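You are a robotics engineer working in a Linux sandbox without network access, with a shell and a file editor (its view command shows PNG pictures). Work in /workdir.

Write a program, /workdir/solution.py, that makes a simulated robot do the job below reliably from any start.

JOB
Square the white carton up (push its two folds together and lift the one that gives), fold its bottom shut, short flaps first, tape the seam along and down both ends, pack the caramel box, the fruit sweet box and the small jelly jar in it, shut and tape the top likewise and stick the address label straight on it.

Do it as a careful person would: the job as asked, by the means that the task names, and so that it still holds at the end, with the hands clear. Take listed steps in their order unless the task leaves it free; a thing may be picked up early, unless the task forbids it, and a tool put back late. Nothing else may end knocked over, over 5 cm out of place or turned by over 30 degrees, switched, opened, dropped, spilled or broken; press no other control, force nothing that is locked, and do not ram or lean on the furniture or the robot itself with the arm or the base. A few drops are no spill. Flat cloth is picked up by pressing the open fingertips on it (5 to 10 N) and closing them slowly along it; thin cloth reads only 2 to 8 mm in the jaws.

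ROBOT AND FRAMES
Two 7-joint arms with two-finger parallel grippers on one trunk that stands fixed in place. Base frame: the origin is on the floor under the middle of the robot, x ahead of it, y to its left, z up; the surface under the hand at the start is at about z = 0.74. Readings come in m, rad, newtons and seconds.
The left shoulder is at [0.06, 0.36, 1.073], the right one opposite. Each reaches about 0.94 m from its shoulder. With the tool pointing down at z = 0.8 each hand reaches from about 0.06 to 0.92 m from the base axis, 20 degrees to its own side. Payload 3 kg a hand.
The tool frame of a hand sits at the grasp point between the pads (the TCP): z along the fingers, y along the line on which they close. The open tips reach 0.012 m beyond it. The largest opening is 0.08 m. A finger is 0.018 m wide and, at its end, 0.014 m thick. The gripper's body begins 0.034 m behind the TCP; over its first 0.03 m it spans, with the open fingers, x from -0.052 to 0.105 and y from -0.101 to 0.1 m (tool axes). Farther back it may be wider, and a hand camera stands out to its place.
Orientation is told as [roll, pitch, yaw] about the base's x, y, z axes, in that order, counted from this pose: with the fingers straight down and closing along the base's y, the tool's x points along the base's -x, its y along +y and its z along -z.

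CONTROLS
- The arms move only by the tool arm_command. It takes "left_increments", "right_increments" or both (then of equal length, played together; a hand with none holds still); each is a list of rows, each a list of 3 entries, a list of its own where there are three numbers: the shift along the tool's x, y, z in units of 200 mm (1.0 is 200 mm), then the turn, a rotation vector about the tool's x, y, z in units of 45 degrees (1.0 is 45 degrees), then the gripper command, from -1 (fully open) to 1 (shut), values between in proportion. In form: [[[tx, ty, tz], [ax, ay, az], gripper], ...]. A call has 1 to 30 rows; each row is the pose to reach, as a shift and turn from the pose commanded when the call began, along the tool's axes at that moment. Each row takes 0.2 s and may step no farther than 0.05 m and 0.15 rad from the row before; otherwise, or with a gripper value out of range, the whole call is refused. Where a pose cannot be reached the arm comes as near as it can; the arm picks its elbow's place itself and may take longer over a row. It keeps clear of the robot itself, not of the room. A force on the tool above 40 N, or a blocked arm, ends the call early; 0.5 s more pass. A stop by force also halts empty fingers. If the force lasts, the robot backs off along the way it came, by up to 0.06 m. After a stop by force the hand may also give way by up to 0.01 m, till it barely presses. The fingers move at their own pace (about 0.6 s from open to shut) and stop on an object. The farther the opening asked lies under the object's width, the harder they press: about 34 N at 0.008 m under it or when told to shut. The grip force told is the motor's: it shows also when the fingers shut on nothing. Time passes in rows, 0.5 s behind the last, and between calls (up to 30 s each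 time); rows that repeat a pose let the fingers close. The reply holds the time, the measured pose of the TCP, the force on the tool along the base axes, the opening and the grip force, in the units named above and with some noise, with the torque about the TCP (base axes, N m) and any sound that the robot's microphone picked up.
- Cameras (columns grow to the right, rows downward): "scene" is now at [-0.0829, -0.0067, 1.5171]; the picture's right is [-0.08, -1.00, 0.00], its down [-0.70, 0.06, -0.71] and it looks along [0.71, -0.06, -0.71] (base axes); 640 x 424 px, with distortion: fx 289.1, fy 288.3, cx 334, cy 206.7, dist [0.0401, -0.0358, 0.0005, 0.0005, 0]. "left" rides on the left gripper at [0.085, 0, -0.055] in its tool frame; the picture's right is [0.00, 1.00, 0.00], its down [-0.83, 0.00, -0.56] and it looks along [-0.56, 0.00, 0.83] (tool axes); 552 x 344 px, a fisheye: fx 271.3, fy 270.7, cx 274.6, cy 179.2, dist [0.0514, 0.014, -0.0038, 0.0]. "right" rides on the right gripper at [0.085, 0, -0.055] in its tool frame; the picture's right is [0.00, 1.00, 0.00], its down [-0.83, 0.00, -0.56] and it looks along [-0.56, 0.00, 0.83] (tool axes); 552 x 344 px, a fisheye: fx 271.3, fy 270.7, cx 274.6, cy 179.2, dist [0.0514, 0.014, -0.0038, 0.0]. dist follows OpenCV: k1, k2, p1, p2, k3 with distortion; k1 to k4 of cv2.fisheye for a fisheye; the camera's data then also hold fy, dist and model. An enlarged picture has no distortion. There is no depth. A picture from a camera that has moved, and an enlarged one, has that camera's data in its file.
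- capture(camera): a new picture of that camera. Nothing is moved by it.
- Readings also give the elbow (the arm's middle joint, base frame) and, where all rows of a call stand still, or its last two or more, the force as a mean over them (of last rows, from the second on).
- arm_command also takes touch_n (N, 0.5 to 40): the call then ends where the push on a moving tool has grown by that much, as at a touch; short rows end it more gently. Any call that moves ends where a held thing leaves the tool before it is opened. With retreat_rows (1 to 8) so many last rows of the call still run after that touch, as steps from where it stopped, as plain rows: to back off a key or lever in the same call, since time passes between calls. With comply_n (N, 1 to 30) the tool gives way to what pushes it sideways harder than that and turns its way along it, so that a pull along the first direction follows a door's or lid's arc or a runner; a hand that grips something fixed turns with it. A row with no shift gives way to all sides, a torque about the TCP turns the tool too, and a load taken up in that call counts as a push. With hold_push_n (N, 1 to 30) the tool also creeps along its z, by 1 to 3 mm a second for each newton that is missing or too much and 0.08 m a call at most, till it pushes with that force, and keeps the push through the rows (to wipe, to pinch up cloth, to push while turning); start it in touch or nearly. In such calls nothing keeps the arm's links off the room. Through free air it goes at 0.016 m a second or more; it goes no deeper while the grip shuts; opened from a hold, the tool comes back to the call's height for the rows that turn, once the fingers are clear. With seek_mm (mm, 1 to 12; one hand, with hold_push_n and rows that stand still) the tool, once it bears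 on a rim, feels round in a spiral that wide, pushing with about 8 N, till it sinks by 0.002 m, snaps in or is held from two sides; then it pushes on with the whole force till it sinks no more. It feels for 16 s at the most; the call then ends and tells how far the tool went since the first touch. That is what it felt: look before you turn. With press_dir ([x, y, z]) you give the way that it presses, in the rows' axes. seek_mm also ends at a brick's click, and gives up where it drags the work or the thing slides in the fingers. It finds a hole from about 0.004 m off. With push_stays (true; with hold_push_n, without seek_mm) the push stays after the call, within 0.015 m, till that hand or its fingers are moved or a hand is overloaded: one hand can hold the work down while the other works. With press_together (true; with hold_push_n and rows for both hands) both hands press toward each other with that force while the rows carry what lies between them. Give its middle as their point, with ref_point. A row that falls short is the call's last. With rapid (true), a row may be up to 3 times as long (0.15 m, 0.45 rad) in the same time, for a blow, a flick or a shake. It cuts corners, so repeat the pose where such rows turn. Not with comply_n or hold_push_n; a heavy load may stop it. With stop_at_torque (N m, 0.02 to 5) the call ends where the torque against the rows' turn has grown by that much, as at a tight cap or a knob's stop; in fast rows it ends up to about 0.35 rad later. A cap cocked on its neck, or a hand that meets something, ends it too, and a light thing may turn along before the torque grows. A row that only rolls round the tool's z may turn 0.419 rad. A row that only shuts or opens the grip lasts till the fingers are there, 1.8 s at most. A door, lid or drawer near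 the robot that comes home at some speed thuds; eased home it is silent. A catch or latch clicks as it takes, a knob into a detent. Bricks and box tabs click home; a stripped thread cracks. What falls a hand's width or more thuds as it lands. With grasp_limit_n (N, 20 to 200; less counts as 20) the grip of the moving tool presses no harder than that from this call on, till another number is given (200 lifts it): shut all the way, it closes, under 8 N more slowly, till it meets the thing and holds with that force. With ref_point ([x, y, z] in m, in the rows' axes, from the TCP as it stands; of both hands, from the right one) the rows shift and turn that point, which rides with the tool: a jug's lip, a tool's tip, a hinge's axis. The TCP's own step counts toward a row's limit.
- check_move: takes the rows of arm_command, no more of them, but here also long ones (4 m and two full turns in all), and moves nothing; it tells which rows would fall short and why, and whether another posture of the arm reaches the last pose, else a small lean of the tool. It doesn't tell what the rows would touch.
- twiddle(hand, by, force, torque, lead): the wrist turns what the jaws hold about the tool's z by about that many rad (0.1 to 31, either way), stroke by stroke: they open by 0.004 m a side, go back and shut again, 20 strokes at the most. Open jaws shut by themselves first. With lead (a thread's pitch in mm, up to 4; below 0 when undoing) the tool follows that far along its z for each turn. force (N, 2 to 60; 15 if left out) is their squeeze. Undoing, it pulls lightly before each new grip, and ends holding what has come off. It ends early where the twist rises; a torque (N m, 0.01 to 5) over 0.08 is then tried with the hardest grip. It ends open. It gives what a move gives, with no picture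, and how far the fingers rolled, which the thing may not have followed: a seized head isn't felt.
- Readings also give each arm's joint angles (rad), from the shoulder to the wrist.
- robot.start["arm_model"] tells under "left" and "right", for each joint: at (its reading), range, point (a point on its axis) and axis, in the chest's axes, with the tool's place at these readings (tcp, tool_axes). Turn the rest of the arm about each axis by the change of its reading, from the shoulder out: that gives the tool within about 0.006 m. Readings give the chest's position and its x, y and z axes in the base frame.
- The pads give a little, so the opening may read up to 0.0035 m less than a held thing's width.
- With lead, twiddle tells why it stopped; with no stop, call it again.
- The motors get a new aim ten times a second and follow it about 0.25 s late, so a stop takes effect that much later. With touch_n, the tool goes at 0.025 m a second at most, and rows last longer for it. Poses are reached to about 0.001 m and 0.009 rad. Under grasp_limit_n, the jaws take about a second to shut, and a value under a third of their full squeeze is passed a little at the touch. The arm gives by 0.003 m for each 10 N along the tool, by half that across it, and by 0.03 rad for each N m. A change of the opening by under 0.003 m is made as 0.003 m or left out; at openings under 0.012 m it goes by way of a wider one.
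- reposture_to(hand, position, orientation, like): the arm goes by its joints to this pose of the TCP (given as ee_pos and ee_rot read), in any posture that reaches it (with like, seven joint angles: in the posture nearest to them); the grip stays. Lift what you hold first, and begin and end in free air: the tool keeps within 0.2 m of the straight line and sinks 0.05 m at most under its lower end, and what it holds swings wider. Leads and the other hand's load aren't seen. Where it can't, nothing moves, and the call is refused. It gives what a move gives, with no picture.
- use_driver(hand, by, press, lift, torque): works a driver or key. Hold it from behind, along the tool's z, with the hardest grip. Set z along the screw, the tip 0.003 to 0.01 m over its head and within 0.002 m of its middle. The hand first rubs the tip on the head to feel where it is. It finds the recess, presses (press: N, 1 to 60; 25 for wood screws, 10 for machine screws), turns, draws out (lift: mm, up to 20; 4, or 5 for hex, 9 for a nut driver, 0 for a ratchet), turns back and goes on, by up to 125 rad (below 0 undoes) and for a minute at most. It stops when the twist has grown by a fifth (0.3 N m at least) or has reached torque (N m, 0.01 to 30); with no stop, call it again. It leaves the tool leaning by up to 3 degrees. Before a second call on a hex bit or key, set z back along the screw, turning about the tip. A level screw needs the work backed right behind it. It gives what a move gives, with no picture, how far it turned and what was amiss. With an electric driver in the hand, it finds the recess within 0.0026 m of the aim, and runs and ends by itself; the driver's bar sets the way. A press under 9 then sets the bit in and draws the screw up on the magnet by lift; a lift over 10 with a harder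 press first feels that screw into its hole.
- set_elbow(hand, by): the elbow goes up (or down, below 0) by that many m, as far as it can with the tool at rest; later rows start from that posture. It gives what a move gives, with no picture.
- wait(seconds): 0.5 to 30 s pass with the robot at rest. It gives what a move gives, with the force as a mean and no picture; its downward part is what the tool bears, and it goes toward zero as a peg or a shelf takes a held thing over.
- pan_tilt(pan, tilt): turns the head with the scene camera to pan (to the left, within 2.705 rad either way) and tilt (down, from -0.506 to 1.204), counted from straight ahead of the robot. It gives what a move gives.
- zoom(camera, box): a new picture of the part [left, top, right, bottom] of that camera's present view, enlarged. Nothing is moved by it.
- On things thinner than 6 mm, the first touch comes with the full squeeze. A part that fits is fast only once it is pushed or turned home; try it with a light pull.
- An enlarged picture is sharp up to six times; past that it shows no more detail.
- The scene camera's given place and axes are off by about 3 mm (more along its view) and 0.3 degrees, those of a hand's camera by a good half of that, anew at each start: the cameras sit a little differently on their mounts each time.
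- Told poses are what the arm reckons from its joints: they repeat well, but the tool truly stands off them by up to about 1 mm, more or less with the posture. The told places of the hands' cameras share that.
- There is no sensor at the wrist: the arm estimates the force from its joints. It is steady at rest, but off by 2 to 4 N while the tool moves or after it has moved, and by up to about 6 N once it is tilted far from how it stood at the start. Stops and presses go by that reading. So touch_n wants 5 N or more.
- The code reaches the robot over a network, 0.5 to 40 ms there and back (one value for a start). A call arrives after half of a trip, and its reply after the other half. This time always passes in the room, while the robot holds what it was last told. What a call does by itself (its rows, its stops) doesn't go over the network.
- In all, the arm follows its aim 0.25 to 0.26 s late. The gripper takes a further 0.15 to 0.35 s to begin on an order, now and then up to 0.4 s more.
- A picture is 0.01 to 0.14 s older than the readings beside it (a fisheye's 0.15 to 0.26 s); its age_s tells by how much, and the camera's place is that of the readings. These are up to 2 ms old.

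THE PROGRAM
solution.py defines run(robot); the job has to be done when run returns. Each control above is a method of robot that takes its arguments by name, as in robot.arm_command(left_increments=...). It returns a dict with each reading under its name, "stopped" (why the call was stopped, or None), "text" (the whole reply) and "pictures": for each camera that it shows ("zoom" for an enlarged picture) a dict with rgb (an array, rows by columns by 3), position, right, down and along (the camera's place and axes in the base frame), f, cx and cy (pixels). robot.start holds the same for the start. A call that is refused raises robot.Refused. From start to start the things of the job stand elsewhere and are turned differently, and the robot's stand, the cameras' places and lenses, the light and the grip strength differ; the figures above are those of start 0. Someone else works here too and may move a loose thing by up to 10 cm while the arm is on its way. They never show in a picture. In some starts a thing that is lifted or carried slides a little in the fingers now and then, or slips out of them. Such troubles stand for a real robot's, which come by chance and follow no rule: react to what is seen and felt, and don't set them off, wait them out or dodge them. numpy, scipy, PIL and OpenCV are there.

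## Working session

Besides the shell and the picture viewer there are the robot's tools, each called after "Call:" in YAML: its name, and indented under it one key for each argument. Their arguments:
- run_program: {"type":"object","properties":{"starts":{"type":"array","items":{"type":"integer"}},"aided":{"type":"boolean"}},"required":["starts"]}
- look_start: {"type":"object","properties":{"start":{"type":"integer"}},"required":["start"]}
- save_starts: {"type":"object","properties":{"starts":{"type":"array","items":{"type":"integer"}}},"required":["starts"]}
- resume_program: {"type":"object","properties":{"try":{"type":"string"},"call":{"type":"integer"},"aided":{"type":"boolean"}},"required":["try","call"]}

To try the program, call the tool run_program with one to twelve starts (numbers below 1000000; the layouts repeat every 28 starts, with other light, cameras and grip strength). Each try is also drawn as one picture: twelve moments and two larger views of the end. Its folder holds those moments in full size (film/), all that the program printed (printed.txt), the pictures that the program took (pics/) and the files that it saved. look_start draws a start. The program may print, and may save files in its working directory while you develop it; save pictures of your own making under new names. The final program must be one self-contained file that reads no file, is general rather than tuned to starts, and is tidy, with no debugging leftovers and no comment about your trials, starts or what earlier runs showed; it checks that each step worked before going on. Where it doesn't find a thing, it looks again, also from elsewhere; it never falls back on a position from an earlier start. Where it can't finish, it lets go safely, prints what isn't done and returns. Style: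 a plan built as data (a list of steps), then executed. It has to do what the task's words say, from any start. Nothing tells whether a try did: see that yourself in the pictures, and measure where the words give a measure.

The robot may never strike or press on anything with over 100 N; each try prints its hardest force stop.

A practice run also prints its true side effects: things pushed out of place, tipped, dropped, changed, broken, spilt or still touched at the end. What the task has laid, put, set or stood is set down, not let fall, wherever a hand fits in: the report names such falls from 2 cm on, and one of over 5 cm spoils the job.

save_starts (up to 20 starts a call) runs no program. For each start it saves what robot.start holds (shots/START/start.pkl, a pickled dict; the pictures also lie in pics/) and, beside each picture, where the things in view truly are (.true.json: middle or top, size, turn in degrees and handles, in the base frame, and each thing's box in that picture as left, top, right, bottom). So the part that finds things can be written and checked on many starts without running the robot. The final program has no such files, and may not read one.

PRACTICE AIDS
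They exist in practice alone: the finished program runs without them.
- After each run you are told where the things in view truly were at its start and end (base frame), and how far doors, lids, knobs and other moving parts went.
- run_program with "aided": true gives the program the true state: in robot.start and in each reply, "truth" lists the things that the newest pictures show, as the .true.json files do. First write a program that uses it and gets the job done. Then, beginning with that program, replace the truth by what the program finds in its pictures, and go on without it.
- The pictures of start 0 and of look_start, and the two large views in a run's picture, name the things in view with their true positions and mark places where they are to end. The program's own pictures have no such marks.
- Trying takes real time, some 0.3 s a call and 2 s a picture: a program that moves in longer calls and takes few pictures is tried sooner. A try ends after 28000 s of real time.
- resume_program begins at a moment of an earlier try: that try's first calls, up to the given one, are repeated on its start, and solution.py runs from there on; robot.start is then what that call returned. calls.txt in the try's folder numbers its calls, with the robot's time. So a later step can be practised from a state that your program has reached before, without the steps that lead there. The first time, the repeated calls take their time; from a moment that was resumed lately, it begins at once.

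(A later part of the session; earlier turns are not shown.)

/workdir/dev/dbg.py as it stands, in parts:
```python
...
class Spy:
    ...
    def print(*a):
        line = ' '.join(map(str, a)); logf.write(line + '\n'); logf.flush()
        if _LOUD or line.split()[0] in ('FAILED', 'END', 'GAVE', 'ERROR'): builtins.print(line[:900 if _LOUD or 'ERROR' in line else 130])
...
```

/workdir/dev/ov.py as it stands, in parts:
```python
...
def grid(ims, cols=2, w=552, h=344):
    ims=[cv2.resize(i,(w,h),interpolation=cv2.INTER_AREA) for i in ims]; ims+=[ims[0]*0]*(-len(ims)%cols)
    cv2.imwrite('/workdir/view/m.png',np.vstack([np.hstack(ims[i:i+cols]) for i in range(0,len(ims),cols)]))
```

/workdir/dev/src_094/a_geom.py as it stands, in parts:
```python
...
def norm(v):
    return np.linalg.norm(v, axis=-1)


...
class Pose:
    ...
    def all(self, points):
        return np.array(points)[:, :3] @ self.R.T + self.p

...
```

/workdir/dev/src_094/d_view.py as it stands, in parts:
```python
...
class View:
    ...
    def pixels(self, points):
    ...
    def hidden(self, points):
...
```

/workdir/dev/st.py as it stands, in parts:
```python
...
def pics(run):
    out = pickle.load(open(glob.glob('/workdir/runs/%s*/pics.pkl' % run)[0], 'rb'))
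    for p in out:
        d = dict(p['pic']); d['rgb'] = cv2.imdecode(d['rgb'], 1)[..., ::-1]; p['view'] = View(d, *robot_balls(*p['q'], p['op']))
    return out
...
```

Call:
run_program:
  starts: [119,124,103,98,128,129,130,131,132,133,134,135]
  aided: true

```text
start 119: the program ran to its end; ended at 1192 s after 537 calls; force stops 0; side effects: none; picture: runs/105_start119/film.png
truly, at the start (base frame, m): white carton middle [0.698, 0.132, 0.742], turned -85.0 degrees; caramel box middle [0.638, 0.298, 0.757], turned 10.0 degrees; white carton inside top [0.651, 0.128, 0.828], turned -85.0 degrees; fruit sweet box middle [0.759, 0.397, 0.755], turned 91.0 degrees; small jelly jar middle [0.619, 0.382, 0.769], turned -104.0 degrees; address label middle [0.736, -0.414, 0.815], turned -103.0 degrees; white carton back bottom flap middle [0.617, -0.046, 0.752], turned to 0.0 degrees (shut 90.0, open 0.0); white carton right bottom flap middle [0.624, -0.08, 0.745], turned to -0.0 degrees (shut 90.0, open 0.0); white carton back wall middle [0.713, -0.037, 0.752], turned to 178.0 degrees (shut 90.0, open 0.0); white carton front bottom flap middle [0.602, 0.124, 0.742], turned to 0.0 degrees (shut 90.0, open 0.0); white carton left bottom flap middle [0.603, 0.159, 0.749], turned to 0.0 degrees (shut 90.0, open 0.0); white carton left wall middle [0.695, 0.167, 0.749], turned to 2.0 degrees (shut 90.0, open 0.0); white carton back top flap middle [0.809, -0.029, 0.752], turned to 0.0 degrees (shut 90.0, open 0.0); red tape gun middle [0.777, -0.238, 0.769], turned 10.0 degrees
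truly, at the end (base frame, m): white carton middle [0.726, 0.164, 0.795], turned -51.0 degrees; white carton inside top [0.659, 0.109, 0.748], turned -51.0 degrees; address label middle [0.691, 0.133, 0.85], turned -141.0 degrees
truly, parts that move: white carton back bottom flap turns from 90 (shut) to 0 (open) degrees: 0 at the start, -2.9 to 90.3 on the way, 90 at the end; white carton right bottom flap turns from 90 (shut) to 0 (open) degrees: -0 at the start, -0 to 151.1 on the way, 89.7 at the end; white carton back wall turns from 90 (shut) to 0 (open) degrees: 178 at the start, 45 to 178 on the way, 92.3 at the end; white carton front bottom flap turns from 90 (shut) to 0 (open) degrees: 0 at the start, 0 to 90.5 on the way, 90 at the end; white carton left bottom flap turns from 90 (shut) to 0 (open) degrees: 0 at the start, 0 to 160.5 on the way, 89.7 at the end; white carton left wall turns from 90 (shut) to 0 (open) degrees: 2 at the start, 2 to 135 on the way, 87.7 at the end; white carton back top flap turns from 90 (shut) to 0 (open) degrees: 0 at the start, 0 to 90.4 on the way, 90.3 at the end; white carton left top flap turns from 90 (shut) to 0 (open) degrees: 0 at the start, 0 to 155.9 on the way, 95.3 at the end
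END #537 real 1987

start 124: the program ran to its end; ended at 1322 s after 607 calls; force stops 1, the hardest at 40 N; side effects: none; picture: runs/105_start124/film.png
truly, at the start (base frame, m): caramel box middle [0.473, 0.517, 0.757], turned 18.0 degrees; white carton inside top [0.606, 0.281, 0.828], turned -78.0 degrees; fruit sweet box middle [0.606, 0.634, 0.755], turned -84.0 degrees; small jelly jar middle [0.766, 0.535, 0.769], turned -62.0 degrees; address label middle [0.68, -0.219, 0.815], turned -78.0 degrees; white carton back bottom flap middle [0.594, 0.105, 0.752], turned to 0.0 degrees (shut 90.0, open 0.0); white carton front bottom flap middle [0.558, 0.271, 0.742], turned to 0.0 degrees (shut 90.0, open 0.0); white carton left bottom flap middle [0.555, 0.306, 0.749], turned to 0.0 degrees (shut 90.0, open 0.0); white carton back wall middle [0.688, 0.125, 0.752], turned to 178.0 degrees (shut 90.0, open 0.0)
truly, at the end (base frame, m): white carton middle [0.663, 0.324, 0.795], turned -53.0 degrees; white carton inside top [0.594, 0.272, 0.748], turned -53.0 degrees; address label middle [0.629, 0.285, 0.85], turned -144.0 degrees; white carton left top flap middle [0.546, 0.335, 0.841], turned to 93.6 degrees (shut 90.0, open 0.0); white carton left wall middle [0.521, 0.37, 0.795], turned to 90.0 degrees (shut 90.0, open 0.0)
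truly, parts that move: white carton back bottom flap turns from 90 (shut) to 0 (open) degrees: 0 at the start, -2.8 to 90.6 on the way, 90 at the end; white carton front bottom flap turns from 90 (shut) to 0 (open) degrees: 0 at the start, 0 to 90.7 on the way, 90 at the end; white carton left bottom flap turns from 90 (shut) to 0 (open) degrees: 0 at the start, 0 to 157.8 on the way, 89.7 at the end; white carton back wall turns from 90 (shut) to 0 (open) degrees: 178 at the start, 45 to 178 on the way, 90 at the end; white carton left wall turns from 90 (shut) to 0 (open) degrees: 2 at the start, 2 to 135 on the way, 90 at the end; white carton left top flap turns from 90 (shut) to 0 (open) degrees: 0 at the start, 0 to 140.2 on the way, 93.6 at the end; white carton front top flap turns from 90 (shut) to 0 (open) degrees: 0 at the start, -0.1 to 90.6 on the way, 90.5 at the end; white carton back top flap turns from 90 (shut) to 0 (open) degrees: 0 at the start, 0 to 90.6 on the way, 90.5 at the end
END #607 real 2126

start 103: the program ran to its end; ended at 1092 s after 506 calls; force stops 0; side effects: none; picture: runs/105_start103/film.png
truly, at the start (base frame, m): white carton middle [0.699, 0.107, 0.742], turned -84.0 degrees; caramel box middle [0.591, 0.308, 0.757], turned -56.0 degrees; white carton inside top [0.652, 0.102, 0.828], turned -84.0 degrees; fruit sweet box middle [0.707, 0.446, 0.755], turned 113.0 degrees; small jelly jar middle [0.84, 0.342, 0.769], turned -7.0 degrees; address label middle [0.674, -0.404, 0.815], turned -84.0 degrees; white carton left bottom flap middle [0.604, 0.132, 0.749], turned to 0.0 degrees (shut 90.0, open 0.0); white carton back bottom flap middle [0.622, -0.073, 0.752], turned to 0.0 degrees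 (shut 90.0, open 0.0); white carton left wall middle [0.695, 0.142, 0.749], turned to 2.0 degrees (shut 90.0, open 0.0); white carton front bottom flap middle [0.603, 0.096, 0.742], turned to 0.0 degrees (shut 90.0, open 0.0); white carton left top flap middle [0.787, 0.152, 0.749], turned to 0.0 degrees (shut 90.0, open 0.0); white carton back wall middle [0.718, -0.062, 0.752], turned to 178.0 degrees (shut 90.0, open 0.0)
truly, at the end (base frame, m): white carton middle [0.676, 0.167, 0.795], turned -50.0 degrees; white carton inside top [0.61, 0.111, 0.748], turned -50.0 degrees; address label middle [0.646, 0.134, 0.85], turned -140.0 degrees
truly, parts that move: white carton left bottom flap turns from 90 (shut) to 0 (open) degrees: 0 at the start, 0 to 160.7 on the way, 89.7 at the end; white carton back bottom flap turns from 90 (shut) to 0 (open) degrees: 0 at the start, -2.8 to 90.5 on the way, 90 at the end; white carton left wall turns from 90 (shut) to 0 (open) degrees: 2 at the start, 2 to 135 on the way, 89.2 at the end; white carton front bottom flap turns from 90 (shut) to 0 (open) degrees: 0 at the start, 0 to 90.6 on the way, 90 at the end; white carton left top flap turns from 90 (shut) to 0 (open) degrees: 0 at the start, 0 to 155.5 on the way, 95 at the end; white carton back wall turns from 90 (shut) to 0 (open) degrees: 178 at the start, 45 to 178 on the way, 90.8 at the end; white carton front top flap turns from 90 (shut) to 0 (open) degrees: 0 at the start, 0 to 90.5 on the way, 90.5 at the end; white carton right bottom flap turns from 90 (shut) to 0 (open) degrees: -0 at the start, -0 to 151.8 on the way, 89.7 at the end
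END #506 real 1841

start 98: the program ran to its end; ended at 228 s after 122 calls; force stops 0; side effects: gift caramels was dropped, not set down; caramel box was let fall 8 cm into its place; picture: runs/105_start98/film.png
truly, at the start (base frame, m): white carton middle [0.634, 0.044, 0.742], turned -96.0 degrees; caramel box middle [0.557, 0.226, 0.757], turned 168.0 degrees; white carton inside top [0.587, 0.049, 0.828], turned -96.0 degrees; fruit sweet box middle [0.656, 0.379, 0.755], turned -126.0 degrees; small jelly jar middle [0.831, 0.191, 0.769], turned -71.0 degrees; address label middle [0.503, -0.45, 0.815], turned -96.0 degrees; white carton back wall middle [0.617, -0.125, 0.752], turned to 178.0 degrees (shut 90.0, open 0.0); white carton back bottom flap middle [0.521, -0.115, 0.752], turned to 0.0 degrees (shut 90.0, open 0.0); white carton back top flap middle [0.713, -0.135, 0.752], turned to 0.0 degrees (shut 90.0, open 0.0); red tape gun middle [0.629, -0.332, 0.769], turned -6.0 degrees; white carton front bottom flap middle [0.538, 0.054, 0.742], turned to 0.0 degrees (shut 90.0, open 0.0); white carton left wall middle [0.638, 0.079, 0.749], turned to 2.0 degrees (shut 90.0, open 0.0); white carton front top flap middle [0.73, 0.034, 0.742], turned to 0.0 degrees (shut 90.0, open 0.0); white carton left bottom flap middle [0.546, 0.088, 0.749], turned to 0.0 degrees (shut 90.0, open 0.0); white carton left top flap middle [0.73, 0.069, 0.749], turned to 0.0 degrees (shut 90.0, open 0.0); label feeder middle [0.529, -0.453, 0.777], turned -96.0 degrees
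truly, at the end (base frame, m): white carton middle [0.634, 0.044, 0.742], turned -96.0 degrees; caramel box middle [0.56, 0.548, 0.766], turned 143.0 degrees; white carton inside top [0.587, 0.049, 0.828], turned -96.0 degrees; fruit sweet box middle [0.656, 0.379, 0.755], turned -126.0 degrees; small jelly jar middle [0.831, 0.191, 0.769], turned -71.0 degrees; address label middle [0.503, -0.45, 0.815], turned -96.0 degrees; label feeder middle [0.529, -0.453, 0.777], turned -96.0 degrees
truly, parts that move: white carton back wall turns from 90 (shut) to 0 (open) degrees: 178 at the start, 178 to 178 on the way, 178 at the end; white carton back bottom flap turns from 90 (shut) to 0 (open) degrees: 0 at the start, 0 to 0 on the way, 0 at the end; white carton back top flap turns from 90 (shut) to 0 (open) degrees: 0 at the start, 0 to 0 on the way, 0 at the end; white carton front bottom flap turns from 90 (shut) to 0 (open) degrees: 0 at the start, 0 to 0 on the way, 0 at the end; white carton left wall turns from 90 (shut) to 0 (open) degrees: 2 at the start, 2 to 2 on the way, 2 at the end; white carton front top flap turns from 90 (shut) to 0 (open) degrees: 0 at the start, 0 to 0 on the way, 0 at the end; white carton left bottom flap turns from 90 (shut) to 0 (open) degrees: 0 at the start, 0 to 0 on the way, 0 at the end; white carton left top flap turns from 90 (shut) to 0 (open) degrees: 0 at the start, 0 to 0 on the way, 0 at the end
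FAILED 2 #18 the left arm was stopped on its way ['shift_goods', 'put', 'approach']
FAILED 2 #70 the caramel box is not to be seen ['shift_goods', 'take', 'reach_for']
FAILED 2 #94 the caramel box is not to be seen ['shift_goods', 'take', 'reach_for']
FAILED 2 #118 the caramel box is not to be seen ['shift_goods', 'take', 'reach_for']
GAVE UP
END #122 real 496

start 128: the program ran to its end; ended at 1423 s after 682 calls; force stops 0; side effects: none; picture: runs/105_start128/film.png
truly, at the start (base frame, m): white carton middle [0.674, -0.095, 0.742], turned -90.0 degrees; caramel box middle [0.665, 0.131, 0.757], turned -117.0 degrees; white carton inside top [0.627, -0.095, 0.828], turned -90.0 degrees; fruit sweet box middle [0.738, 0.254, 0.755], turned 140.0 degrees; small jelly jar middle [0.866, 0.185, 0.769], turned -28.0 degrees; address label middle [0.528, -0.629, 0.815], turned -109.0 degrees; white carton back bottom flap middle [0.577, -0.265, 0.752], turned to 0.0 degrees (shut 90.0, open 0.0); white carton right bottom flap middle [0.581, -0.3, 0.745], turned to -0.0 degrees (shut 90.0, open 0.0); white carton back wall middle [0.674, -0.265, 0.752], turned to 178.0 degrees (shut 90.0, open 0.0); red tape gun middle [0.663, -0.453, 0.769], turned -21.0 degrees; white carton back top flap middle [0.77, -0.265, 0.752], turned to 0.0 degrees (shut 90.0, open 0.0); white carton front bottom flap middle [0.577, -0.095, 0.742], turned to 0.0 degrees (shut 90.0, open 0.0); white carton left bottom flap middle [0.581, -0.06, 0.749], turned to 0.0 degrees (shut 90.0, open 0.0); white carton left wall middle [0.674, -0.06, 0.749], turned to 2.0 degrees (shut 90.0, open 0.0); white carton front top flap middle [0.77, -0.095, 0.742], turned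 to 0.0 degrees (shut 90.0, open 0.0); white carton left top flap middle [0.766, -0.06, 0.749], turned to 0.0 degrees (shut 90.0, open 0.0)
truly, at the end (base frame, m): white carton middle [0.657, 0.076, 0.795], turned -58.0 degrees; address label middle [0.618, 0.049, 0.85], turned -149.0 degrees
truly, parts that move: white carton back bottom flap turns from 90 (shut) to 0 (open) degrees: 0 at the start, -2.7 to 90.5 on the way, 90.1 at the end; white carton right bottom flap turns from 90 (shut) to 0 (open) degrees: -0 at the start, -0 to 154.1 on the way, 89.7 at the end; white carton back wall turns from 90 (shut) to 0 (open) degrees: 178 at the start, 45 to 178 on the way, 91.4 at the end; white carton back top flap turns from 90 (shut) to 0 (open) degrees: 0 at the start, -0.1 to 90.5 on the way, 90.4 at the end; white carton front bottom flap turns from 90 (shut) to 0 (open) degrees: 0 at the start, 0 to 90.5 on the way, 90.1 at the end; white carton left bottom flap turns from 90 (shut) to 0 (open) degrees: 0 at the start, 0 to 156 on the way, 89.9 at the end; white carton left wall turns from 90 (shut) to 0 (open) degrees: 2 at the start, 2 to 135 on the way, 88.6 at the end; white carton front top flap turns from 90 (shut) to 0 (open) degrees: 0 at the start, -0.4 to 90.4 on the way, 90.4 at the end
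FAILED 11 #162 the right arm was stopped on its way ['poise_gun', '<genexpr>', 'travel']
FAILED 22 #527 the tape gun has not come down on the table as it should ['check_gun', 'lay_gun', 'put']
END #678 real 2176

start 129: the program ran to its end; ended at 1221 s after 556 calls; force stops 0; side effects: none; picture: runs/105_start129/film.png
truly, at the start (base frame, m): white carton middle [0.686, -0.138, 0.742], turned -103.0 degrees; caramel box middle [0.67, 0.121, 0.757], turned 141.0 degrees; white carton inside top [0.64, -0.127, 0.828], turned -103.0 degrees; fruit sweet box middle [0.848, 0.103, 0.755], turned -26.0 degrees; small jelly jar middle [0.922, 0.194, 0.769], turned -104.0 degrees; address label middle [0.652, -0.645, 0.815], turned -93.0 degrees; white carton back bottom flap middle [0.554, -0.282, 0.752], turned to 0.0 degrees (shut 90.0, open 0.0); white carton right bottom flap middle [0.55, -0.317, 0.745], turned to -0.0 degrees (shut 90.0, open 0.0); white carton back wall middle [0.648, -0.303, 0.752], turned to 178.0 degrees (shut 90.0, open 0.0); white carton back top flap middle [0.742, -0.324, 0.752], turned to 0.0 degrees (shut 90.0, open 0.0); white carton front bottom flap middle [0.592, -0.116, 0.742], turned to 0.0 degrees (shut 90.0, open 0.0); white carton left bottom flap middle [0.603, -0.083, 0.749], turned to 0.0 degrees (shut 90.0, open 0.0); white carton left wall middle [0.693, -0.103, 0.749], turned to 2.0 degrees (shut 90.0, open 0.0); white carton front top flap middle [0.78, -0.159, 0.742], turned to 0.0 degrees (shut 90.0, open 0.0); red tape gun middle [0.741, -0.502, 0.769], turned -11.0 degrees; white carton left top flap middle [0.784, -0.124, 0.749], turned to 0.0 degrees (shut 90.0, open 0.0)
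truly, at the end (base frame, m): white carton middle [0.758, 0.112, 0.795], turned -55.0 degrees; address label middle [0.721, 0.077, 0.85], turned -146.0 degrees
truly, parts that move: white carton back bottom flap turns from 90 (shut) to 0 (open) degrees: 0 at the start, -2.6 to 90.5 on the way, 90 at the end; white carton right bottom flap turns from 90 (shut) to 0 (open) degrees: -0 at the start, -0 to 161.1 on the way, 89.7 at the end; white carton back wall turns from 90 (shut) to 0 (open) degrees: 178 at the start, 45 to 178 on the way, 92.2 at the end; white carton back top flap turns from 90 (shut) to 0 (open) degrees: 0 at the start, 0 to 90.4 on the way, 90.3 at the end; white carton front bottom flap turns from 90 (shut) to 0 (open) degrees: 0 at the start, 0 to 90.3 on the way, 90 at the end; white carton left bottom flap turns from 90 (shut) to 0 (open) degrees: 0 at the start, 0 to 150.4 on the way, 89.7 at the end; white carton left wall turns from 90 (shut) to 0 (open) degrees: 2 at the start, 2 to 135 on the way, 87.8 at the end; white carton front top flap turns from 90 (shut) to 0 (open) degrees: 0 at the start, -0.4 to 90.4 on the way, 90.4 at the end
END #556 real 2035

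start 130: the program ran to its end; ended at 287 s after 180 calls; force stops 0; side effects: gift jelly was dropped, not set down; small jelly jar was let fall 10 cm into its place; picture: runs/105_start130/film.png
truly, at the start (base frame, m): caramel box middle [0.697, 0.353, 0.757], turned -118.0 degrees; white carton inside top [0.689, 0.139, 0.828], turned -96.0 degrees; fruit sweet box middle [0.896, 0.425, 0.755], turned 118.0 degrees; small jelly jar middle [0.893, 0.278, 0.769], turned -84.0 degrees; address label middle [0.577, -0.408, 0.815], turned -92.0 degrees; white carton back bottom flap middle [0.622, -0.025, 0.752], turned to 0.0 degrees (shut 90.0, open 0.0); white carton right bottom flap middle [0.623, -0.06, 0.745], turned to -0.0 degrees (shut 90.0, open 0.0); white carton back wall middle [0.718, -0.035, 0.752], turned to 178.0 degrees (shut 90.0, open 0.0); white carton front bottom flap middle [0.64, 0.144, 0.742], turned to 0.0 degrees (shut 90.0, open 0.0); white carton left bottom flap middle [0.648, 0.179, 0.749], turned to 0.0 degrees (shut 90.0, open 0.0); red tape gun middle [0.728, -0.261, 0.769], turned -11.0 degrees; white carton back top flap middle [0.814, -0.045, 0.752], turned to 0.0 degrees (shut 90.0, open 0.0); white carton left wall middle [0.74, 0.169, 0.749], turned to 2.0 degrees (shut 90.0, open 0.0); label feeder middle [0.603, -0.409, 0.777], turned -92.0 degrees
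truly, at the end (base frame, m): white carton middle [0.736, 0.134, 0.742], turned -96.0 degrees; caramel box middle [0.697, 0.353, 0.757], turned -118.0 degrees; white carton inside top [0.689, 0.139, 0.828], turned -96.0 degrees; fruit sweet box middle [0.896, 0.425, 0.755], turned 118.0 degrees; small jelly jar middle [0.812, 0.426, 0.766], turned -80.0 degrees; address label middle [0.577, -0.408, 0.815], turned -92.0 degrees
truly, parts that move: white carton back bottom flap turns from 90 (shut) to 0 (open) degrees: 0 at the start, 0 to 0 on the way, 0 at the end; white carton right bottom flap turns from 90 (shut) to 0 (open) degrees: -0 at the start, -0 to -0 on the way, -0 at the end; white carton back wall turns from 90 (shut) to 0 (open) degrees: 178 at the start, 178 to 178 on the way, 178 at the end; white carton front bottom flap turns from 90 (shut) to 0 (open) degrees: 0 at the start, 0 to 0 on the way, 0 at the end; white carton left bottom flap turns from 90 (shut) to 0 (open) degrees: 0 at the start, 0 to 0 on the way, 0 at the end; white carton back top flap turns from 90 (shut) to 0 (open) degrees: 0 at the start, 0 to 0 on the way, 0 at the end; white carton left wall turns from 90 (shut) to 0 (open) degrees: 2 at the start, 2 to 2 on the way, 2 at the end; white carton left top flap turns from 90 (shut) to 0 (open) degrees: 0 at the start, 0 to 0 on the way, 0 at the end
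FAILED 2 #19 the left arm was stopped on its way ['shift_goods', 'put', 'approach']
FAILED 2 #84 the jelly jar does not stay where it is ['shift_goods', 'take', 'reach_for']
FAILED 2 #131 the jelly jar does not stay where it is ['shift_goods', 'take', 'reach_for']
FAILED 2 #178 the jelly jar does not stay where it is ['shift_goods', 'take', 'reach_for']
GAVE UP
END #180 real 609

start 131: the program ran to its end; ended at 1283 s after 605 calls; force stops 0; side effects: none; picture: runs/105_start131/film.png
truly, at the start (base frame, m): white carton middle [0.699, 0.107, 0.742], turned -84.0 degrees; caramel box middle [0.591, 0.308, 0.757], turned -56.0 degrees; white carton inside top [0.652, 0.102, 0.828], turned -84.0 degrees; fruit sweet box middle [0.707, 0.446, 0.755], turned 113.0 degrees; small jelly jar middle [0.84, 0.342, 0.769], turned -7.0 degrees; address label middle [0.674, -0.404, 0.815], turned -84.0 degrees; white carton back bottom flap middle [0.622, -0.072, 0.752], turned to 0.0 degrees (shut 90.0, open 0.0); white carton front bottom flap middle [0.603, 0.096, 0.742], turned to 0.0 degrees (shut 90.0, open 0.0); white carton left bottom flap middle [0.604, 0.132, 0.749], turned to 0.0 degrees (shut 90.0, open 0.0); white carton back wall middle [0.718, -0.062, 0.752], turned to 178.0 degrees (shut 90.0, open 0.0); white carton left wall middle [0.695, 0.142, 0.749], turned to 2.0 degrees (shut 90.0, open 0.0); white carton back top flap middle [0.813, -0.052, 0.752], turned to 0.0 degrees (shut 90.0, open 0.0); red tape gun middle [0.773, -0.262, 0.769], turned 6.0 degrees
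truly, at the end (base frame, m): white carton middle [0.693, 0.094, 0.795], turned -57.0 degrees; white carton inside top [0.62, 0.047, 0.748], turned -57.0 degrees; address label middle [0.657, 0.064, 0.85], turned -148.0 degrees
truly, parts that move: white carton back bottom flap turns from 90 (shut) to 0 (open) degrees: 0 at the start, -3 to 90.6 on the way, 90 at the end; white carton front bottom flap turns from 90 (shut) to 0 (open) degrees: 0 at the start, 0 to 90.6 on the way, 90 at the end; white carton left bottom flap turns from 90 (shut) to 0 (open) degrees: 0 at the start, 0 to 156.4 on the way, 89.7 at the end; white carton back wall turns from 90 (shut) to 0 (open) degrees: 178 at the start, 45 to 178 on the way, 90.1 at the end; white carton left wall turns from 90 (shut) to 0 (open) degrees: 2 at the start, 2 to 135 on the way, 89.9 at the end; white carton back top flap turns from 90 (shut) to 0 (open) degrees: 0 at the start, 0 to 90.6 on the way, 90.5 at the end; white carton left top flap turns from 90 (shut) to 0 (open) degrees: 0 at the start, 0 to 156.5 on the way, 95.6 at the end; white carton front top flap turns from 90 (shut) to 0 (open) degrees: 0 at the start, 0 to 90.6 on the way, 90.6 at the end
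END #605 real 2040

start 132: the program ran to its end; ended at 1102 s after 501 calls; force stops 0; side effects: none; picture: runs/105_start132/film.png
truly, at the start (base frame, m): white carton middle [0.556, -0.059, 0.742], turned -78.0 degrees; caramel box middle [0.693, 0.192, 0.757], turned 68.0 degrees; white carton inside top [0.51, -0.068, 0.828], turned -78.0 degrees; fruit sweet box middle [0.559, 0.241, 0.755], turned 117.0 degrees; small jelly jar middle [0.862, 0.005, 0.769], turned 155.0 degrees; address label middle [0.476, -0.594, 0.815], turned -94.0 degrees; white carton back wall middle [0.59, -0.225, 0.752], turned to 178.0 degrees (shut 90.0, open 0.0); white carton back top flap middle [0.685, -0.206, 0.752], turned to 0.0 degrees (shut 90.0, open 0.0); white carton back bottom flap middle [0.496, -0.244, 0.752], turned to 0.0 degrees (shut 90.0, open 0.0); white carton front top flap middle [0.651, -0.039, 0.742], turned to 0.0 degrees (shut 90.0, open 0.0); red tape gun middle [0.759, -0.453, 0.769], turned -1.0 degrees; white carton front bottom flap middle [0.462, -0.078, 0.742], turned to 0.0 degrees (shut 90.0, open 0.0); white carton left wall middle [0.549, -0.024, 0.749], turned to 2.0 degrees (shut 90.0, open 0.0); white carton left top flap middle [0.64, -0.006, 0.749], turned to 0.0 degrees (shut 90.0, open 0.0); white carton left bottom flap middle [0.459, -0.043, 0.749], turned to 0.0 degrees (shut 90.0, open 0.0); label feeder middle [0.502, -0.596, 0.777], turned -94.0 degrees
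truly, at the end (base frame, m): white carton middle [0.647, 0.079, 0.795], turned -59.0 degrees; white carton inside top [0.573, 0.034, 0.748], turned -59.0 degrees; small jelly jar middle [0.539, -0.006, 0.774], turned 67.0 degrees; address label middle [0.613, 0.059, 0.85], turned 31.0 degrees; label feeder middle [0.502, -0.596, 0.777], turned -94.0 degrees
truly, parts that move: white carton back wall turns from 90 (shut) to 0 (open) degrees: 178 at the start, 45 to 178 on the way, 91.1 at the end; white carton back top flap turns from 90 (shut) to 0 (open) degrees: 0 at the start, 0 to 90.5 on the way, 90.4 at the end; white carton back bottom flap turns from 90 (shut) to 0 (open) degrees: 0 at the start, -2.6 to 90.5 on the way, 90 at the end; white carton front top flap turns from 90 (shut) to 0 (open) degrees: 0 at the start, 0 to 90.5 on the way, 90.5 at the end; white carton front bottom flap turns from 90 (shut) to 0 (open) degrees: 0 at the start, 0 to 90.5 on the way, 90 at the end; white carton left wall turns from 90 (shut) to 0 (open) degrees: 2 at the start, 2 to 135 on the way, 88.9 at the end; white carton left top flap turns from 90 (shut) to 0 (open) degrees: 0 at the start, 0 to 156.5 on the way, 95.7 at the end; white carton left bottom flap turns from 90 (shut) to 0 (open) degrees: 0 at the start, 0 to 156.9 on the way, 89.7 at the end
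END #501 real 1738

start 133: the program ran to its end; ended at 1324 s after 622 calls; force stops 0; side effects: none; picture: runs/105_start133/film.png
truly, at the start (base frame, m): caramel box middle [0.534, 0.572, 0.757], turned -90.0 degrees; white carton inside top [0.604, 0.248, 0.828], turned -82.0 degrees; fruit sweet box middle [0.62, 0.538, 0.755], turned -88.0 degrees; small jelly jar middle [0.79, 0.567, 0.769], turned -44.0 degrees; address label middle [0.646, -0.257, 0.815], turned -82.0 degrees; white carton back bottom flap middle [0.58, 0.073, 0.752], turned to 0.0 degrees (shut 90.0, open 0.0); white carton back wall middle [0.676, 0.087, 0.752], turned to 178.0 degrees (shut 90.0, open 0.0); white carton left bottom flap middle [0.554, 0.276, 0.749], turned to 0.0 degrees (shut 90.0, open 0.0); white carton front bottom flap middle [0.555, 0.241, 0.742], turned to 0.0 degrees (shut 90.0, open 0.0); red tape gun middle [0.739, -0.111, 0.769], turned 8.0 degrees; white carton back top flap middle [0.771, 0.101, 0.752], turned to 0.0 degrees (shut 90.0, open 0.0); label feeder middle [0.672, -0.253, 0.777], turned -82.0 degrees; white carton left wall middle [0.646, 0.289, 0.749], turned to 2.0 degrees (shut 90.0, open 0.0); white carton front top flap middle [0.746, 0.269, 0.742], turned to 0.0 degrees (shut 90.0, open 0.0); white carton left top flap middle [0.737, 0.303, 0.749], turned to 0.0 degrees (shut 90.0, open 0.0)
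truly, at the end (base frame, m): white carton middle [0.641, 0.269, 0.795], turned -53.0 degrees; white carton inside top [0.571, 0.217, 0.748], turned -53.0 degrees; address label middle [0.601, 0.241, 0.85], turned -143.0 degrees; white carton left top flap middle [0.523, 0.281, 0.84], turned to 94.9 degrees (shut 90.0, open 0.0)
truly, parts that move: white carton back bottom flap turns from 90 (shut) to 0 (open) degrees: 0 at the start, -2.9 to 90.7 on the way, 90 at the end; white carton back wall turns from 90 (shut) to 0 (open) degrees: 178 at the start, 45 to 178 on the way, 89.6 at the end; white carton left bottom flap turns from 90 (shut) to 0 (open) degrees: 0 at the start, 0 to 159.7 on the way, 89.7 at the end; white carton front bottom flap turns from 90 (shut) to 0 (open) degrees: 0 at the start, 0 to 90.7 on the way, 90 at the end; white carton back top flap turns from 90 (shut) to 0 (open) degrees: 0 at the start, -0.1 to 90.6 on the way, 90.5 at the end; white carton left wall turns from 90 (shut) to 0 (open) degrees: 2 at the start, 2 to 135 on the way, 90.4 at the end; white carton front top flap turns from 90 (shut) to 0 (open) degrees: 0 at the start, -0.2 to 90.6 on the way, 90.5 at the end; white carton left top flap turns from 90 (shut) to 0 (open) degrees: 0 at the start, 0 to 155 on the way, 94.9 at the end
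END #622 real 2089

start 134: the program ran to its end; ended at 1226 s after 569 calls; force stops 0; side effects: none; picture: runs/105_start134/film.png
truly, at the start (base frame, m): caramel box middle [0.629, 0.378, 0.757], turned -150.0 degrees; white carton inside top [0.628, 0.041, 0.828], turned -99.0 degrees; fruit sweet box middle [0.908, 0.172, 0.755], turned 103.0 degrees; small jelly jar middle [0.789, 0.225, 0.769], turned 2.0 degrees; address label middle [0.52, -0.453, 0.815], turned -99.0 degrees; white carton back wall middle [0.649, -0.134, 0.752], turned to 178.0 degrees (shut 90.0, open 0.0); red tape gun middle [0.652, -0.341, 0.769], turned -9.0 degrees; white carton back top flap middle [0.744, -0.148, 0.752], turned to 0.0 degrees (shut 90.0, open 0.0); white carton back bottom flap middle [0.554, -0.119, 0.752], turned to 0.0 degrees (shut 90.0, open 0.0); white carton left bottom flap middle [0.588, 0.083, 0.749], turned to 0.0 degrees (shut 90.0, open 0.0); white carton front bottom flap middle [0.579, 0.049, 0.742], turned to 0.0 degrees (shut 90.0, open 0.0); white carton left wall middle [0.68, 0.069, 0.749], turned to 2.0 degrees (shut 90.0, open 0.0); label feeder middle [0.546, -0.457, 0.777], turned -99.0 degrees; white carton front top flap middle [0.77, 0.02, 0.742], turned to 0.0 degrees (shut 90.0, open 0.0); white carton left top flap middle [0.771, 0.055, 0.749], turned to 0.0 degrees (shut 90.0, open 0.0)
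truly, at the end (base frame, m): white carton middle [0.657, 0.109, 0.795], turned -59.0 degrees; white carton inside top [0.583, 0.065, 0.748], turned -59.0 degrees; fruit sweet box middle [0.551, 0.086, 0.762], turned -149.0 degrees; small jelly jar middle [0.547, 0.024, 0.774], turned -117.0 degrees; address label middle [0.621, 0.08, 0.85], turned -149.0 degrees
truly, parts that move: white carton back wall turns from 90 (shut) to 0 (open) degrees: 178 at the start, 45 to 178 on the way, 90.5 at the end; white carton back top flap turns from 90 (shut) to 0 (open) degrees: 0 at the start, -0.1 to 90.6 on the way, 90.5 at the end; white carton back bottom flap turns from 90 (shut) to 0 (open) degrees: 0 at the start, -2.9 to 90.5 on the way, 90 at the end; white carton left bottom flap turns from 90 (shut) to 0 (open) degrees: 0 at the start, 0 to 155.9 on the way, 89.7 at the end; white carton front bottom flap turns from 90 (shut) to 0 (open) degrees: 0 at the start, 0 to 90.5 on the way, 90 at the end; white carton left wall turns from 90 (shut) to 0 (open) degrees: 2 at the start, 2 to 135 on the way, 89.5 at the end; white carton front top flap turns from 90 (shut) to 0 (open) degrees: 0 at the start, 0 to 90.6 on the way, 90.5 at the end; white carton left top flap turns from 90 (shut) to 0 (open) degrees: 0 at the start, 0 to 152.1 on the way, 94.8 at the end
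END #569 real 1940

start 135: the program ran to its end; ended at 1117 s after 508 calls; force stops 0; side effects: none; picture: runs/105_start135/film.png
truly, at the start (base frame, m): white carton middle [0.632, 0.153, 0.742], turned -80.0 degrees; caramel box middle [0.644, 0.352, 0.757], turned -37.0 degrees; white carton inside top [0.586, 0.144, 0.828], turned -80.0 degrees; fruit sweet box middle [0.562, 0.468, 0.755], turned 99.0 degrees; small jelly jar middle [0.737, 0.413, 0.769], turned -138.0 degrees; address label middle [0.741, -0.358, 0.815], turned -100.0 degrees; white carton back wall middle [0.663, -0.014, 0.752], turned to 178.0 degrees (shut 90.0, open 0.0); white carton back bottom flap middle [0.569, -0.032, 0.752], turned to 0.0 degrees (shut 90.0, open 0.0); white carton back top flap middle [0.758, 0.003, 0.752], turned to 0.0 degrees (shut 90.0, open 0.0); white carton front bottom flap middle [0.538, 0.135, 0.742], turned to 0.0 degrees (shut 90.0, open 0.0); white carton left wall middle [0.626, 0.187, 0.749], turned to 2.0 degrees (shut 90.0, open 0.0); white carton left bottom flap middle [0.535, 0.171, 0.749], turned to 0.0 degrees (shut 90.0, open 0.0); red tape gun middle [0.806, -0.164, 0.769], turned 3.0 degrees; white carton front top flap middle [0.727, 0.17, 0.742], turned to 0.0 degrees (shut 90.0, open 0.0); white carton left top flap middle [0.717, 0.204, 0.749], turned to 0.0 degrees (shut 90.0, open 0.0); label feeder middle [0.766, -0.362, 0.777], turned -100.0 degrees
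truly, at the end (base frame, m): white carton middle [0.689, 0.171, 0.795], turned -56.0 degrees; white carton inside top [0.617, 0.123, 0.748], turned -56.0 degrees; address label middle [0.656, 0.144, 0.85], turned -147.0 degrees
truly, parts that move: white carton back wall turns from 90 (shut) to 0 (open) degrees: 178 at the start, 45 to 178 on the way, 90.6 at the end; white carton back bottom flap turns from 90 (shut) to 0 (open) degrees: 0 at the start, -2.8 to 90.5 on the way, 90 at the end; white carton back top flap turns from 90 (shut) to 0 (open) degrees: 0 at the start, 0 to 90.6 on the way, 90.5 at the end; white carton front bottom flap turns from 90 (shut) to 0 (open) degrees: 0 at the start, 0 to 90.6 on the way, 90 at the end; white carton left wall turns from 90 (shut) to 0 (open) degrees: 2 at the start, 2 to 135 on the way, 89.4 at the end; white carton left bottom flap turns from 90 (shut) to 0 (open) degrees: 0 at the start, 0 to 156.8 on the way, 89.7 at the end; white carton front top flap turns from 90 (shut) to 0 (open) degrees: 0 at the start, 0 to 90.6 on the way, 90.5 at the end; white carton left top flap turns from 90 (shut) to 0 (open) degrees: 0 at the start, 0 to 156.2 on the way, 95.4 at the end
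END #508 real 1874
```

```bash
cd /workdir && export OMP_NUM_THREADS=1 && cat src/d_wthings.py | sed -n 1,75p; grep -n -A12 "def topple_paths\|def goods_grip\|^BERTHS\|^Berth" src/e_paths.py; cat > /tmp/t3.py <<'E'
exec(open('/workdir/dev/st.py').read())
ims=[]
for run,at in (('105_start98',(0.56,0.548,0.766)),('105_start130',(0.812,0.426,0.766))):
    P=pics(run); k=0
    sel=[]
    for p in P[6:]:
        v=p['view']; x,y=v.pixels(np.array(at)); d=norm(v.eye-at); r=0.085/d*v.data['f']
        h,w,_=v.rgb.shape
        if r<x<w-r and r<y<h-r and not v.hidden(np.array([at]))[0] and all(norm(v.eye-e)>0.03 or abs(r-rr)>3 for e,rr in sel):
            sel.append((v.eye,r)); k+=1
            if k<=5: ims.append(cv2.resize(v.rgb[int(y-r):int(y+r),int(x-r):int(x+r),::-1].astype(np.uint8),(240,240),interpolation=cv2.INTER_CUBIC)); print(run,p['cam'],v.eye.round(2))
    while len(ims)%5: ims.append(ims[0]*0)
grid(ims,5,240,240)
E
python3 /tmp/t3.py
```

```text
# ---------------------------------------------------------------- the things
# The carton's axes are u (along its long walls, to the right), w (level, away from the robot) and up.

LONG, WIDE, HIGH, FLAP, CARD = 0.12, 0.085, 0.053, 0.086, 0.0035    # half lengths of the walls; flap; thickness
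FOLDS = (-0.122, 0.292)     # where the flat carton ends along u
FLAT = 2    # the angle of its short walls as it comes
CARAMEL, FRUIT, JAR = 'caramel box', 'fruit sweet box', 'jelly jar'
GOODS = {CARAMEL: vec(0.095, 0.052, 0.034), FRUIT: vec(0.11, 0.048, 0.03), JAR: vec(0.052, 0.052, 0.058)}


def block(x, y, z):
    """The box that spans these three ranges."""
    return Box(np.mean([x, y, z], 1), np.eye(3), np.ptp([x, y, z], axis=1) / 2)


def goods_blocks(name):
    length, width, height = GOODS[name]
    return [block((-length / 2, length / 2), (-width / 2, width / 2), (0, height))]


# Each thing that lies on the table: the outlines that it may show, how much of one has to be seen,
# the turns and the grid to search with, the blocks that it fills, and the paint that tells it from others.
Thing = namedtuple('Thing', 'outlines sure yaws cell blocks paint', defaults=[None])
GUN_REEL = edges(circle(0.038, 0.054, 0.037, 0.008), red_edge)
FLAT_OUTLINE = Outline(edges([(0.2875, -0.139, 0.0135), (0.2875, 0.139, 0.0135), (0.05, 0.139, 0.012), (-0.119, 0.139, 0.0035),
                              (-0.119, -0.139, 0.0035), (0.05, -0.139, 0.012)], white_edge, 0.012))
THINGS = {
    'table': Thing(
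        [Outline(edges(oblong(0.373, 0.698, 0), wood_edge, 0.03))], 0.3, range(-25, 26), 0.008,
        [block((-0.378, 0.4), (-0.7, 0.7), (-0.7, 0)), block((0.19, 0.4), (-0.7, 0.7), (0, 0.34)),
         block((0.4, 1), (-2, 2), (-0.7, 2)), block((-2, 1), (-2, -0.98), (-0.7, 2))]),
    'leaflet': Thing(
        [Outline(edges([(0.03, 0.21, 0), (0, 0.21, 0), (0, -0.21, 0), (0.03, -0.21, 0)], white_edge, 0.01, False))],
        0.45, range(-44, 45, 2), 0.005, [block((0.033 * i, 0.2), (-0.21, 0.21), (0, 0.067 * (i + 1))) for i in range(4)]),
    'flat carton': Thing([FLAT_OUTLINE], 0.45, range(-140, -39, 2), 0.006, [block(FOLDS, (-0.139, 0.139), (0, 0.014))]),
    'tape gun': Thing(
        [Outline(edges(oblong(0.06, 0.011, 0.044, -0.092, -0.018), red_edge), GUN_REEL)], 0.45, range(-180, 180, 3), 0.003,
        [block((-0.154, -0.017), (-0.031, -0.005), (0, 0.048)), block((-0.017, 0.091), (-0.05, 0.063), (0, 0.058)),
         block((0.091, 0.154), (-0.063, -0.01), (0, 0.058))]),
    'label': Thing(
        [Outline(edges([(-0.03, -0.038, 0.075), *oblong(0.057, 0.038, 0.075)[:2], (-0.03, 0.038, 0.075)], dark_rim, closed=False),
                 edges(oblong(0.057, 0.038, 0.075)[2:], white_edge, closed=False))],
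        0.55, range(-76, 77, 4), 0.003,
        [block((-0.034, 0.086), (-0.061, 0.061), (0, 0.076)), block((-0.057, 0), (-0.038, 0.038), (0.07, 0.076))]),
    FRUIT: Thing(
        [Outline(edges(oblong(0.05, 0.019, 0.03), green_rim)), Outline(edges(oblong(0.055, 0.024, 0.03), green_glare))],
        0.5, range(0, 180, 5), 0.003, goods_blocks(FRUIT), green),
    CARAMEL: Thing(
        [Outline(edges(oblong(0.0425, 0.021, 0.034), yellow_rim)), Outline(edges(oblong(0.0475, 0.026, 0.034), yellow_glare))],
        0.5, range(0, 180, 5), 0.003, goods_blocks(CARAMEL), ochre),
    JAR: Thing([Outline(edges(circle(0.022, 0.058), kind)) for kind in (gold_edge, white_edge)], 0.7, [0], 0.003, goods_blocks(JAR), ochre)}
OVERTURNED_GUN = Thing(
    [Outline(edges(oblong(0.052, 0.011, 0.036, -0.1, 0.018), red_edge, 0.016),
             edges(circle(0.038, 0.053, 0.037, -0.006)[14:23], red_edge, 0.005, False),
             edges([(-0.045, -0.022, 0.05), (0.062, -0.023, 0.058), (0.143, 0.052, 0.06), (-0.046, 0.041, 0.045)], grey_edge))],
    0.55, range(-180, 180, 3), 0.003, [Box(box.c * (1, -1, 1), box.R, box.half) for box in THINGS['tape gun'].blocks])
GUN_ON_EDGE = Thing(
    [Outline(edges(oblong(0.052, 0.0165, 0.035), red_edge))], 0.6, range(0, 180, 3), 0.003, [block((-0.24, 0.24), (-0.04, 0.04), (0, 0.16))])
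FALLEN = {'tape gun': [[THINGS['tape gun'], OVERTURNED_GUN], [GUN_ON_EDGE]]}    # how a thing may lie after a fall, the likelier ways first


def placed(blocks, pose):
    return [Box(pose.at(*box.c), pose.R @ box.R, box.half) for box in blocks]


def match(view, thing, outline, area, skip):
    """How well the outline suits at the best place that shows the thing's paint, that place, and the share of it found there."""
    for _ in range(3):
        place, score = spot(view, outline, area, thing.yaws, thing.cell, skip)
        place, share = fit([view], lambda *at: outline.moved(laid(*at)), place, vec(0.01, 0.01, 5))
        box = placed(thing.blocks, laid(*place))[0]
        sides = np.vstack([edges(oblong(*(box.half[:2] - 0.002), z * box.half[2]), None, 0.004)[0] for z in steps(-0.8, 0.8, 0.4)])
        if not thing.paint or thing.paint(view.colours(box.c + sides @ box.R.T)).mean() > 0.04:
            return score, place, share
        skip = [*skip, box]
183:def topple_paths(handle):
184-    """Grips the handle of the gun that stands on its edge, and rolls it over to either side."""
185-    def path(lean, roll):
186-        grip = Pose((-0.01, 0, 0.022), leaning(-X, lean, -X), 0.08)
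187-        rolled = [grip.turned(turn(X, roll * k), grip.p) + Z * 0.055 * k ** 0.5 for k in steps(0, 1, 0.2)]
188-        return [above(grip) + Z * 0.06, grip, *(pose.jaws(0) for pose in rolled), above(rolled[-1])]
189-
190-    return [[handle @ pose for pose in path(lean, roll)] for lean in (0, 25, -15, 45) for roll in (55, -55)]
191-
192-
193-def flip_keys(carton, out):
194-    """The middle of the grip on the short wall that faces this way, and gap, rise, slant and roll through a flip."""
195-    wall = carton.pose.p - Z * (CARD / 2 + HIGH + 0.014) + out * (LONG + CARD)
--
223:def goods_grip(name, pitch=0, roll=0, offset=0.0, play=0.02):
224-    _, width, height = GOODS[name]
225-    return Pose((offset, 0, height - (0.005 if name == JAR else 0.002)), turn(X, roll) @ turn(Y, pitch) @ DOWN, width + play)
226-
227-
228-# Where each of the goods goes on the carton's floor, how far it is tilted on the way so that the hand fits in, and its grip.
229:Berth = namedtuple('Berth', 'place tilt detour grip')
230:BERTHS = {CARAMEL: Berth((0.028, 0.035, 90), -11, 0, goods_grip(CARAMEL, offset=-0.008)),
231-          FRUIT: Berth((-0.032, -0.019, -90), 20, -0.008, goods_grip(FRUIT, offset=0.01)),
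232-          JAR: Berth((0.02, -0.05, -90), -9, 0.008, goods_grip(JAR, pitch=-24))}
233-
234-
235-def packing_path(carton, name, grip):
236-    place, tilt, detour, _ = BERTHS[name]
237-    rest = laid(*carton.place) @ Pose((*place[:2], 2 * CARD), turn(Z, place[2]))
238-    goal = (rest @ grip.jaws(0)).turned(turn(carton.w, tilt), rest.p + carton.u * np.sign(tilt) * GOODS[name][1] / 2)
239-    entry, aside = goal + carton.u * detour, -0.012 * rest.R[:, 0]
240-    return [entry + aside + Z * 0.24, entry + aside + Z * 0.17, entry + Z * 0.15, entry + Z * 0.008, goal + Z * 0.007, goal]
241-
242-
105_start98 right [ 0.48 -0.34  1.07]
105_start98 right [ 0.45 -0.64  1.07]
105_start98 scene [-0.08 -0.01  1.52]
105_start98 scene [-0.08 -0.01  1.52]
105_start130 left [0.61 0.54 1.07]
105_start130 left [0.63 0.57 1.07]
105_start130 left [0.67 0.42 0.91]
105_start130 scene [-0.08 -0.    1.52]
105_start130 scene [-0.08 -0.    1.52]
```

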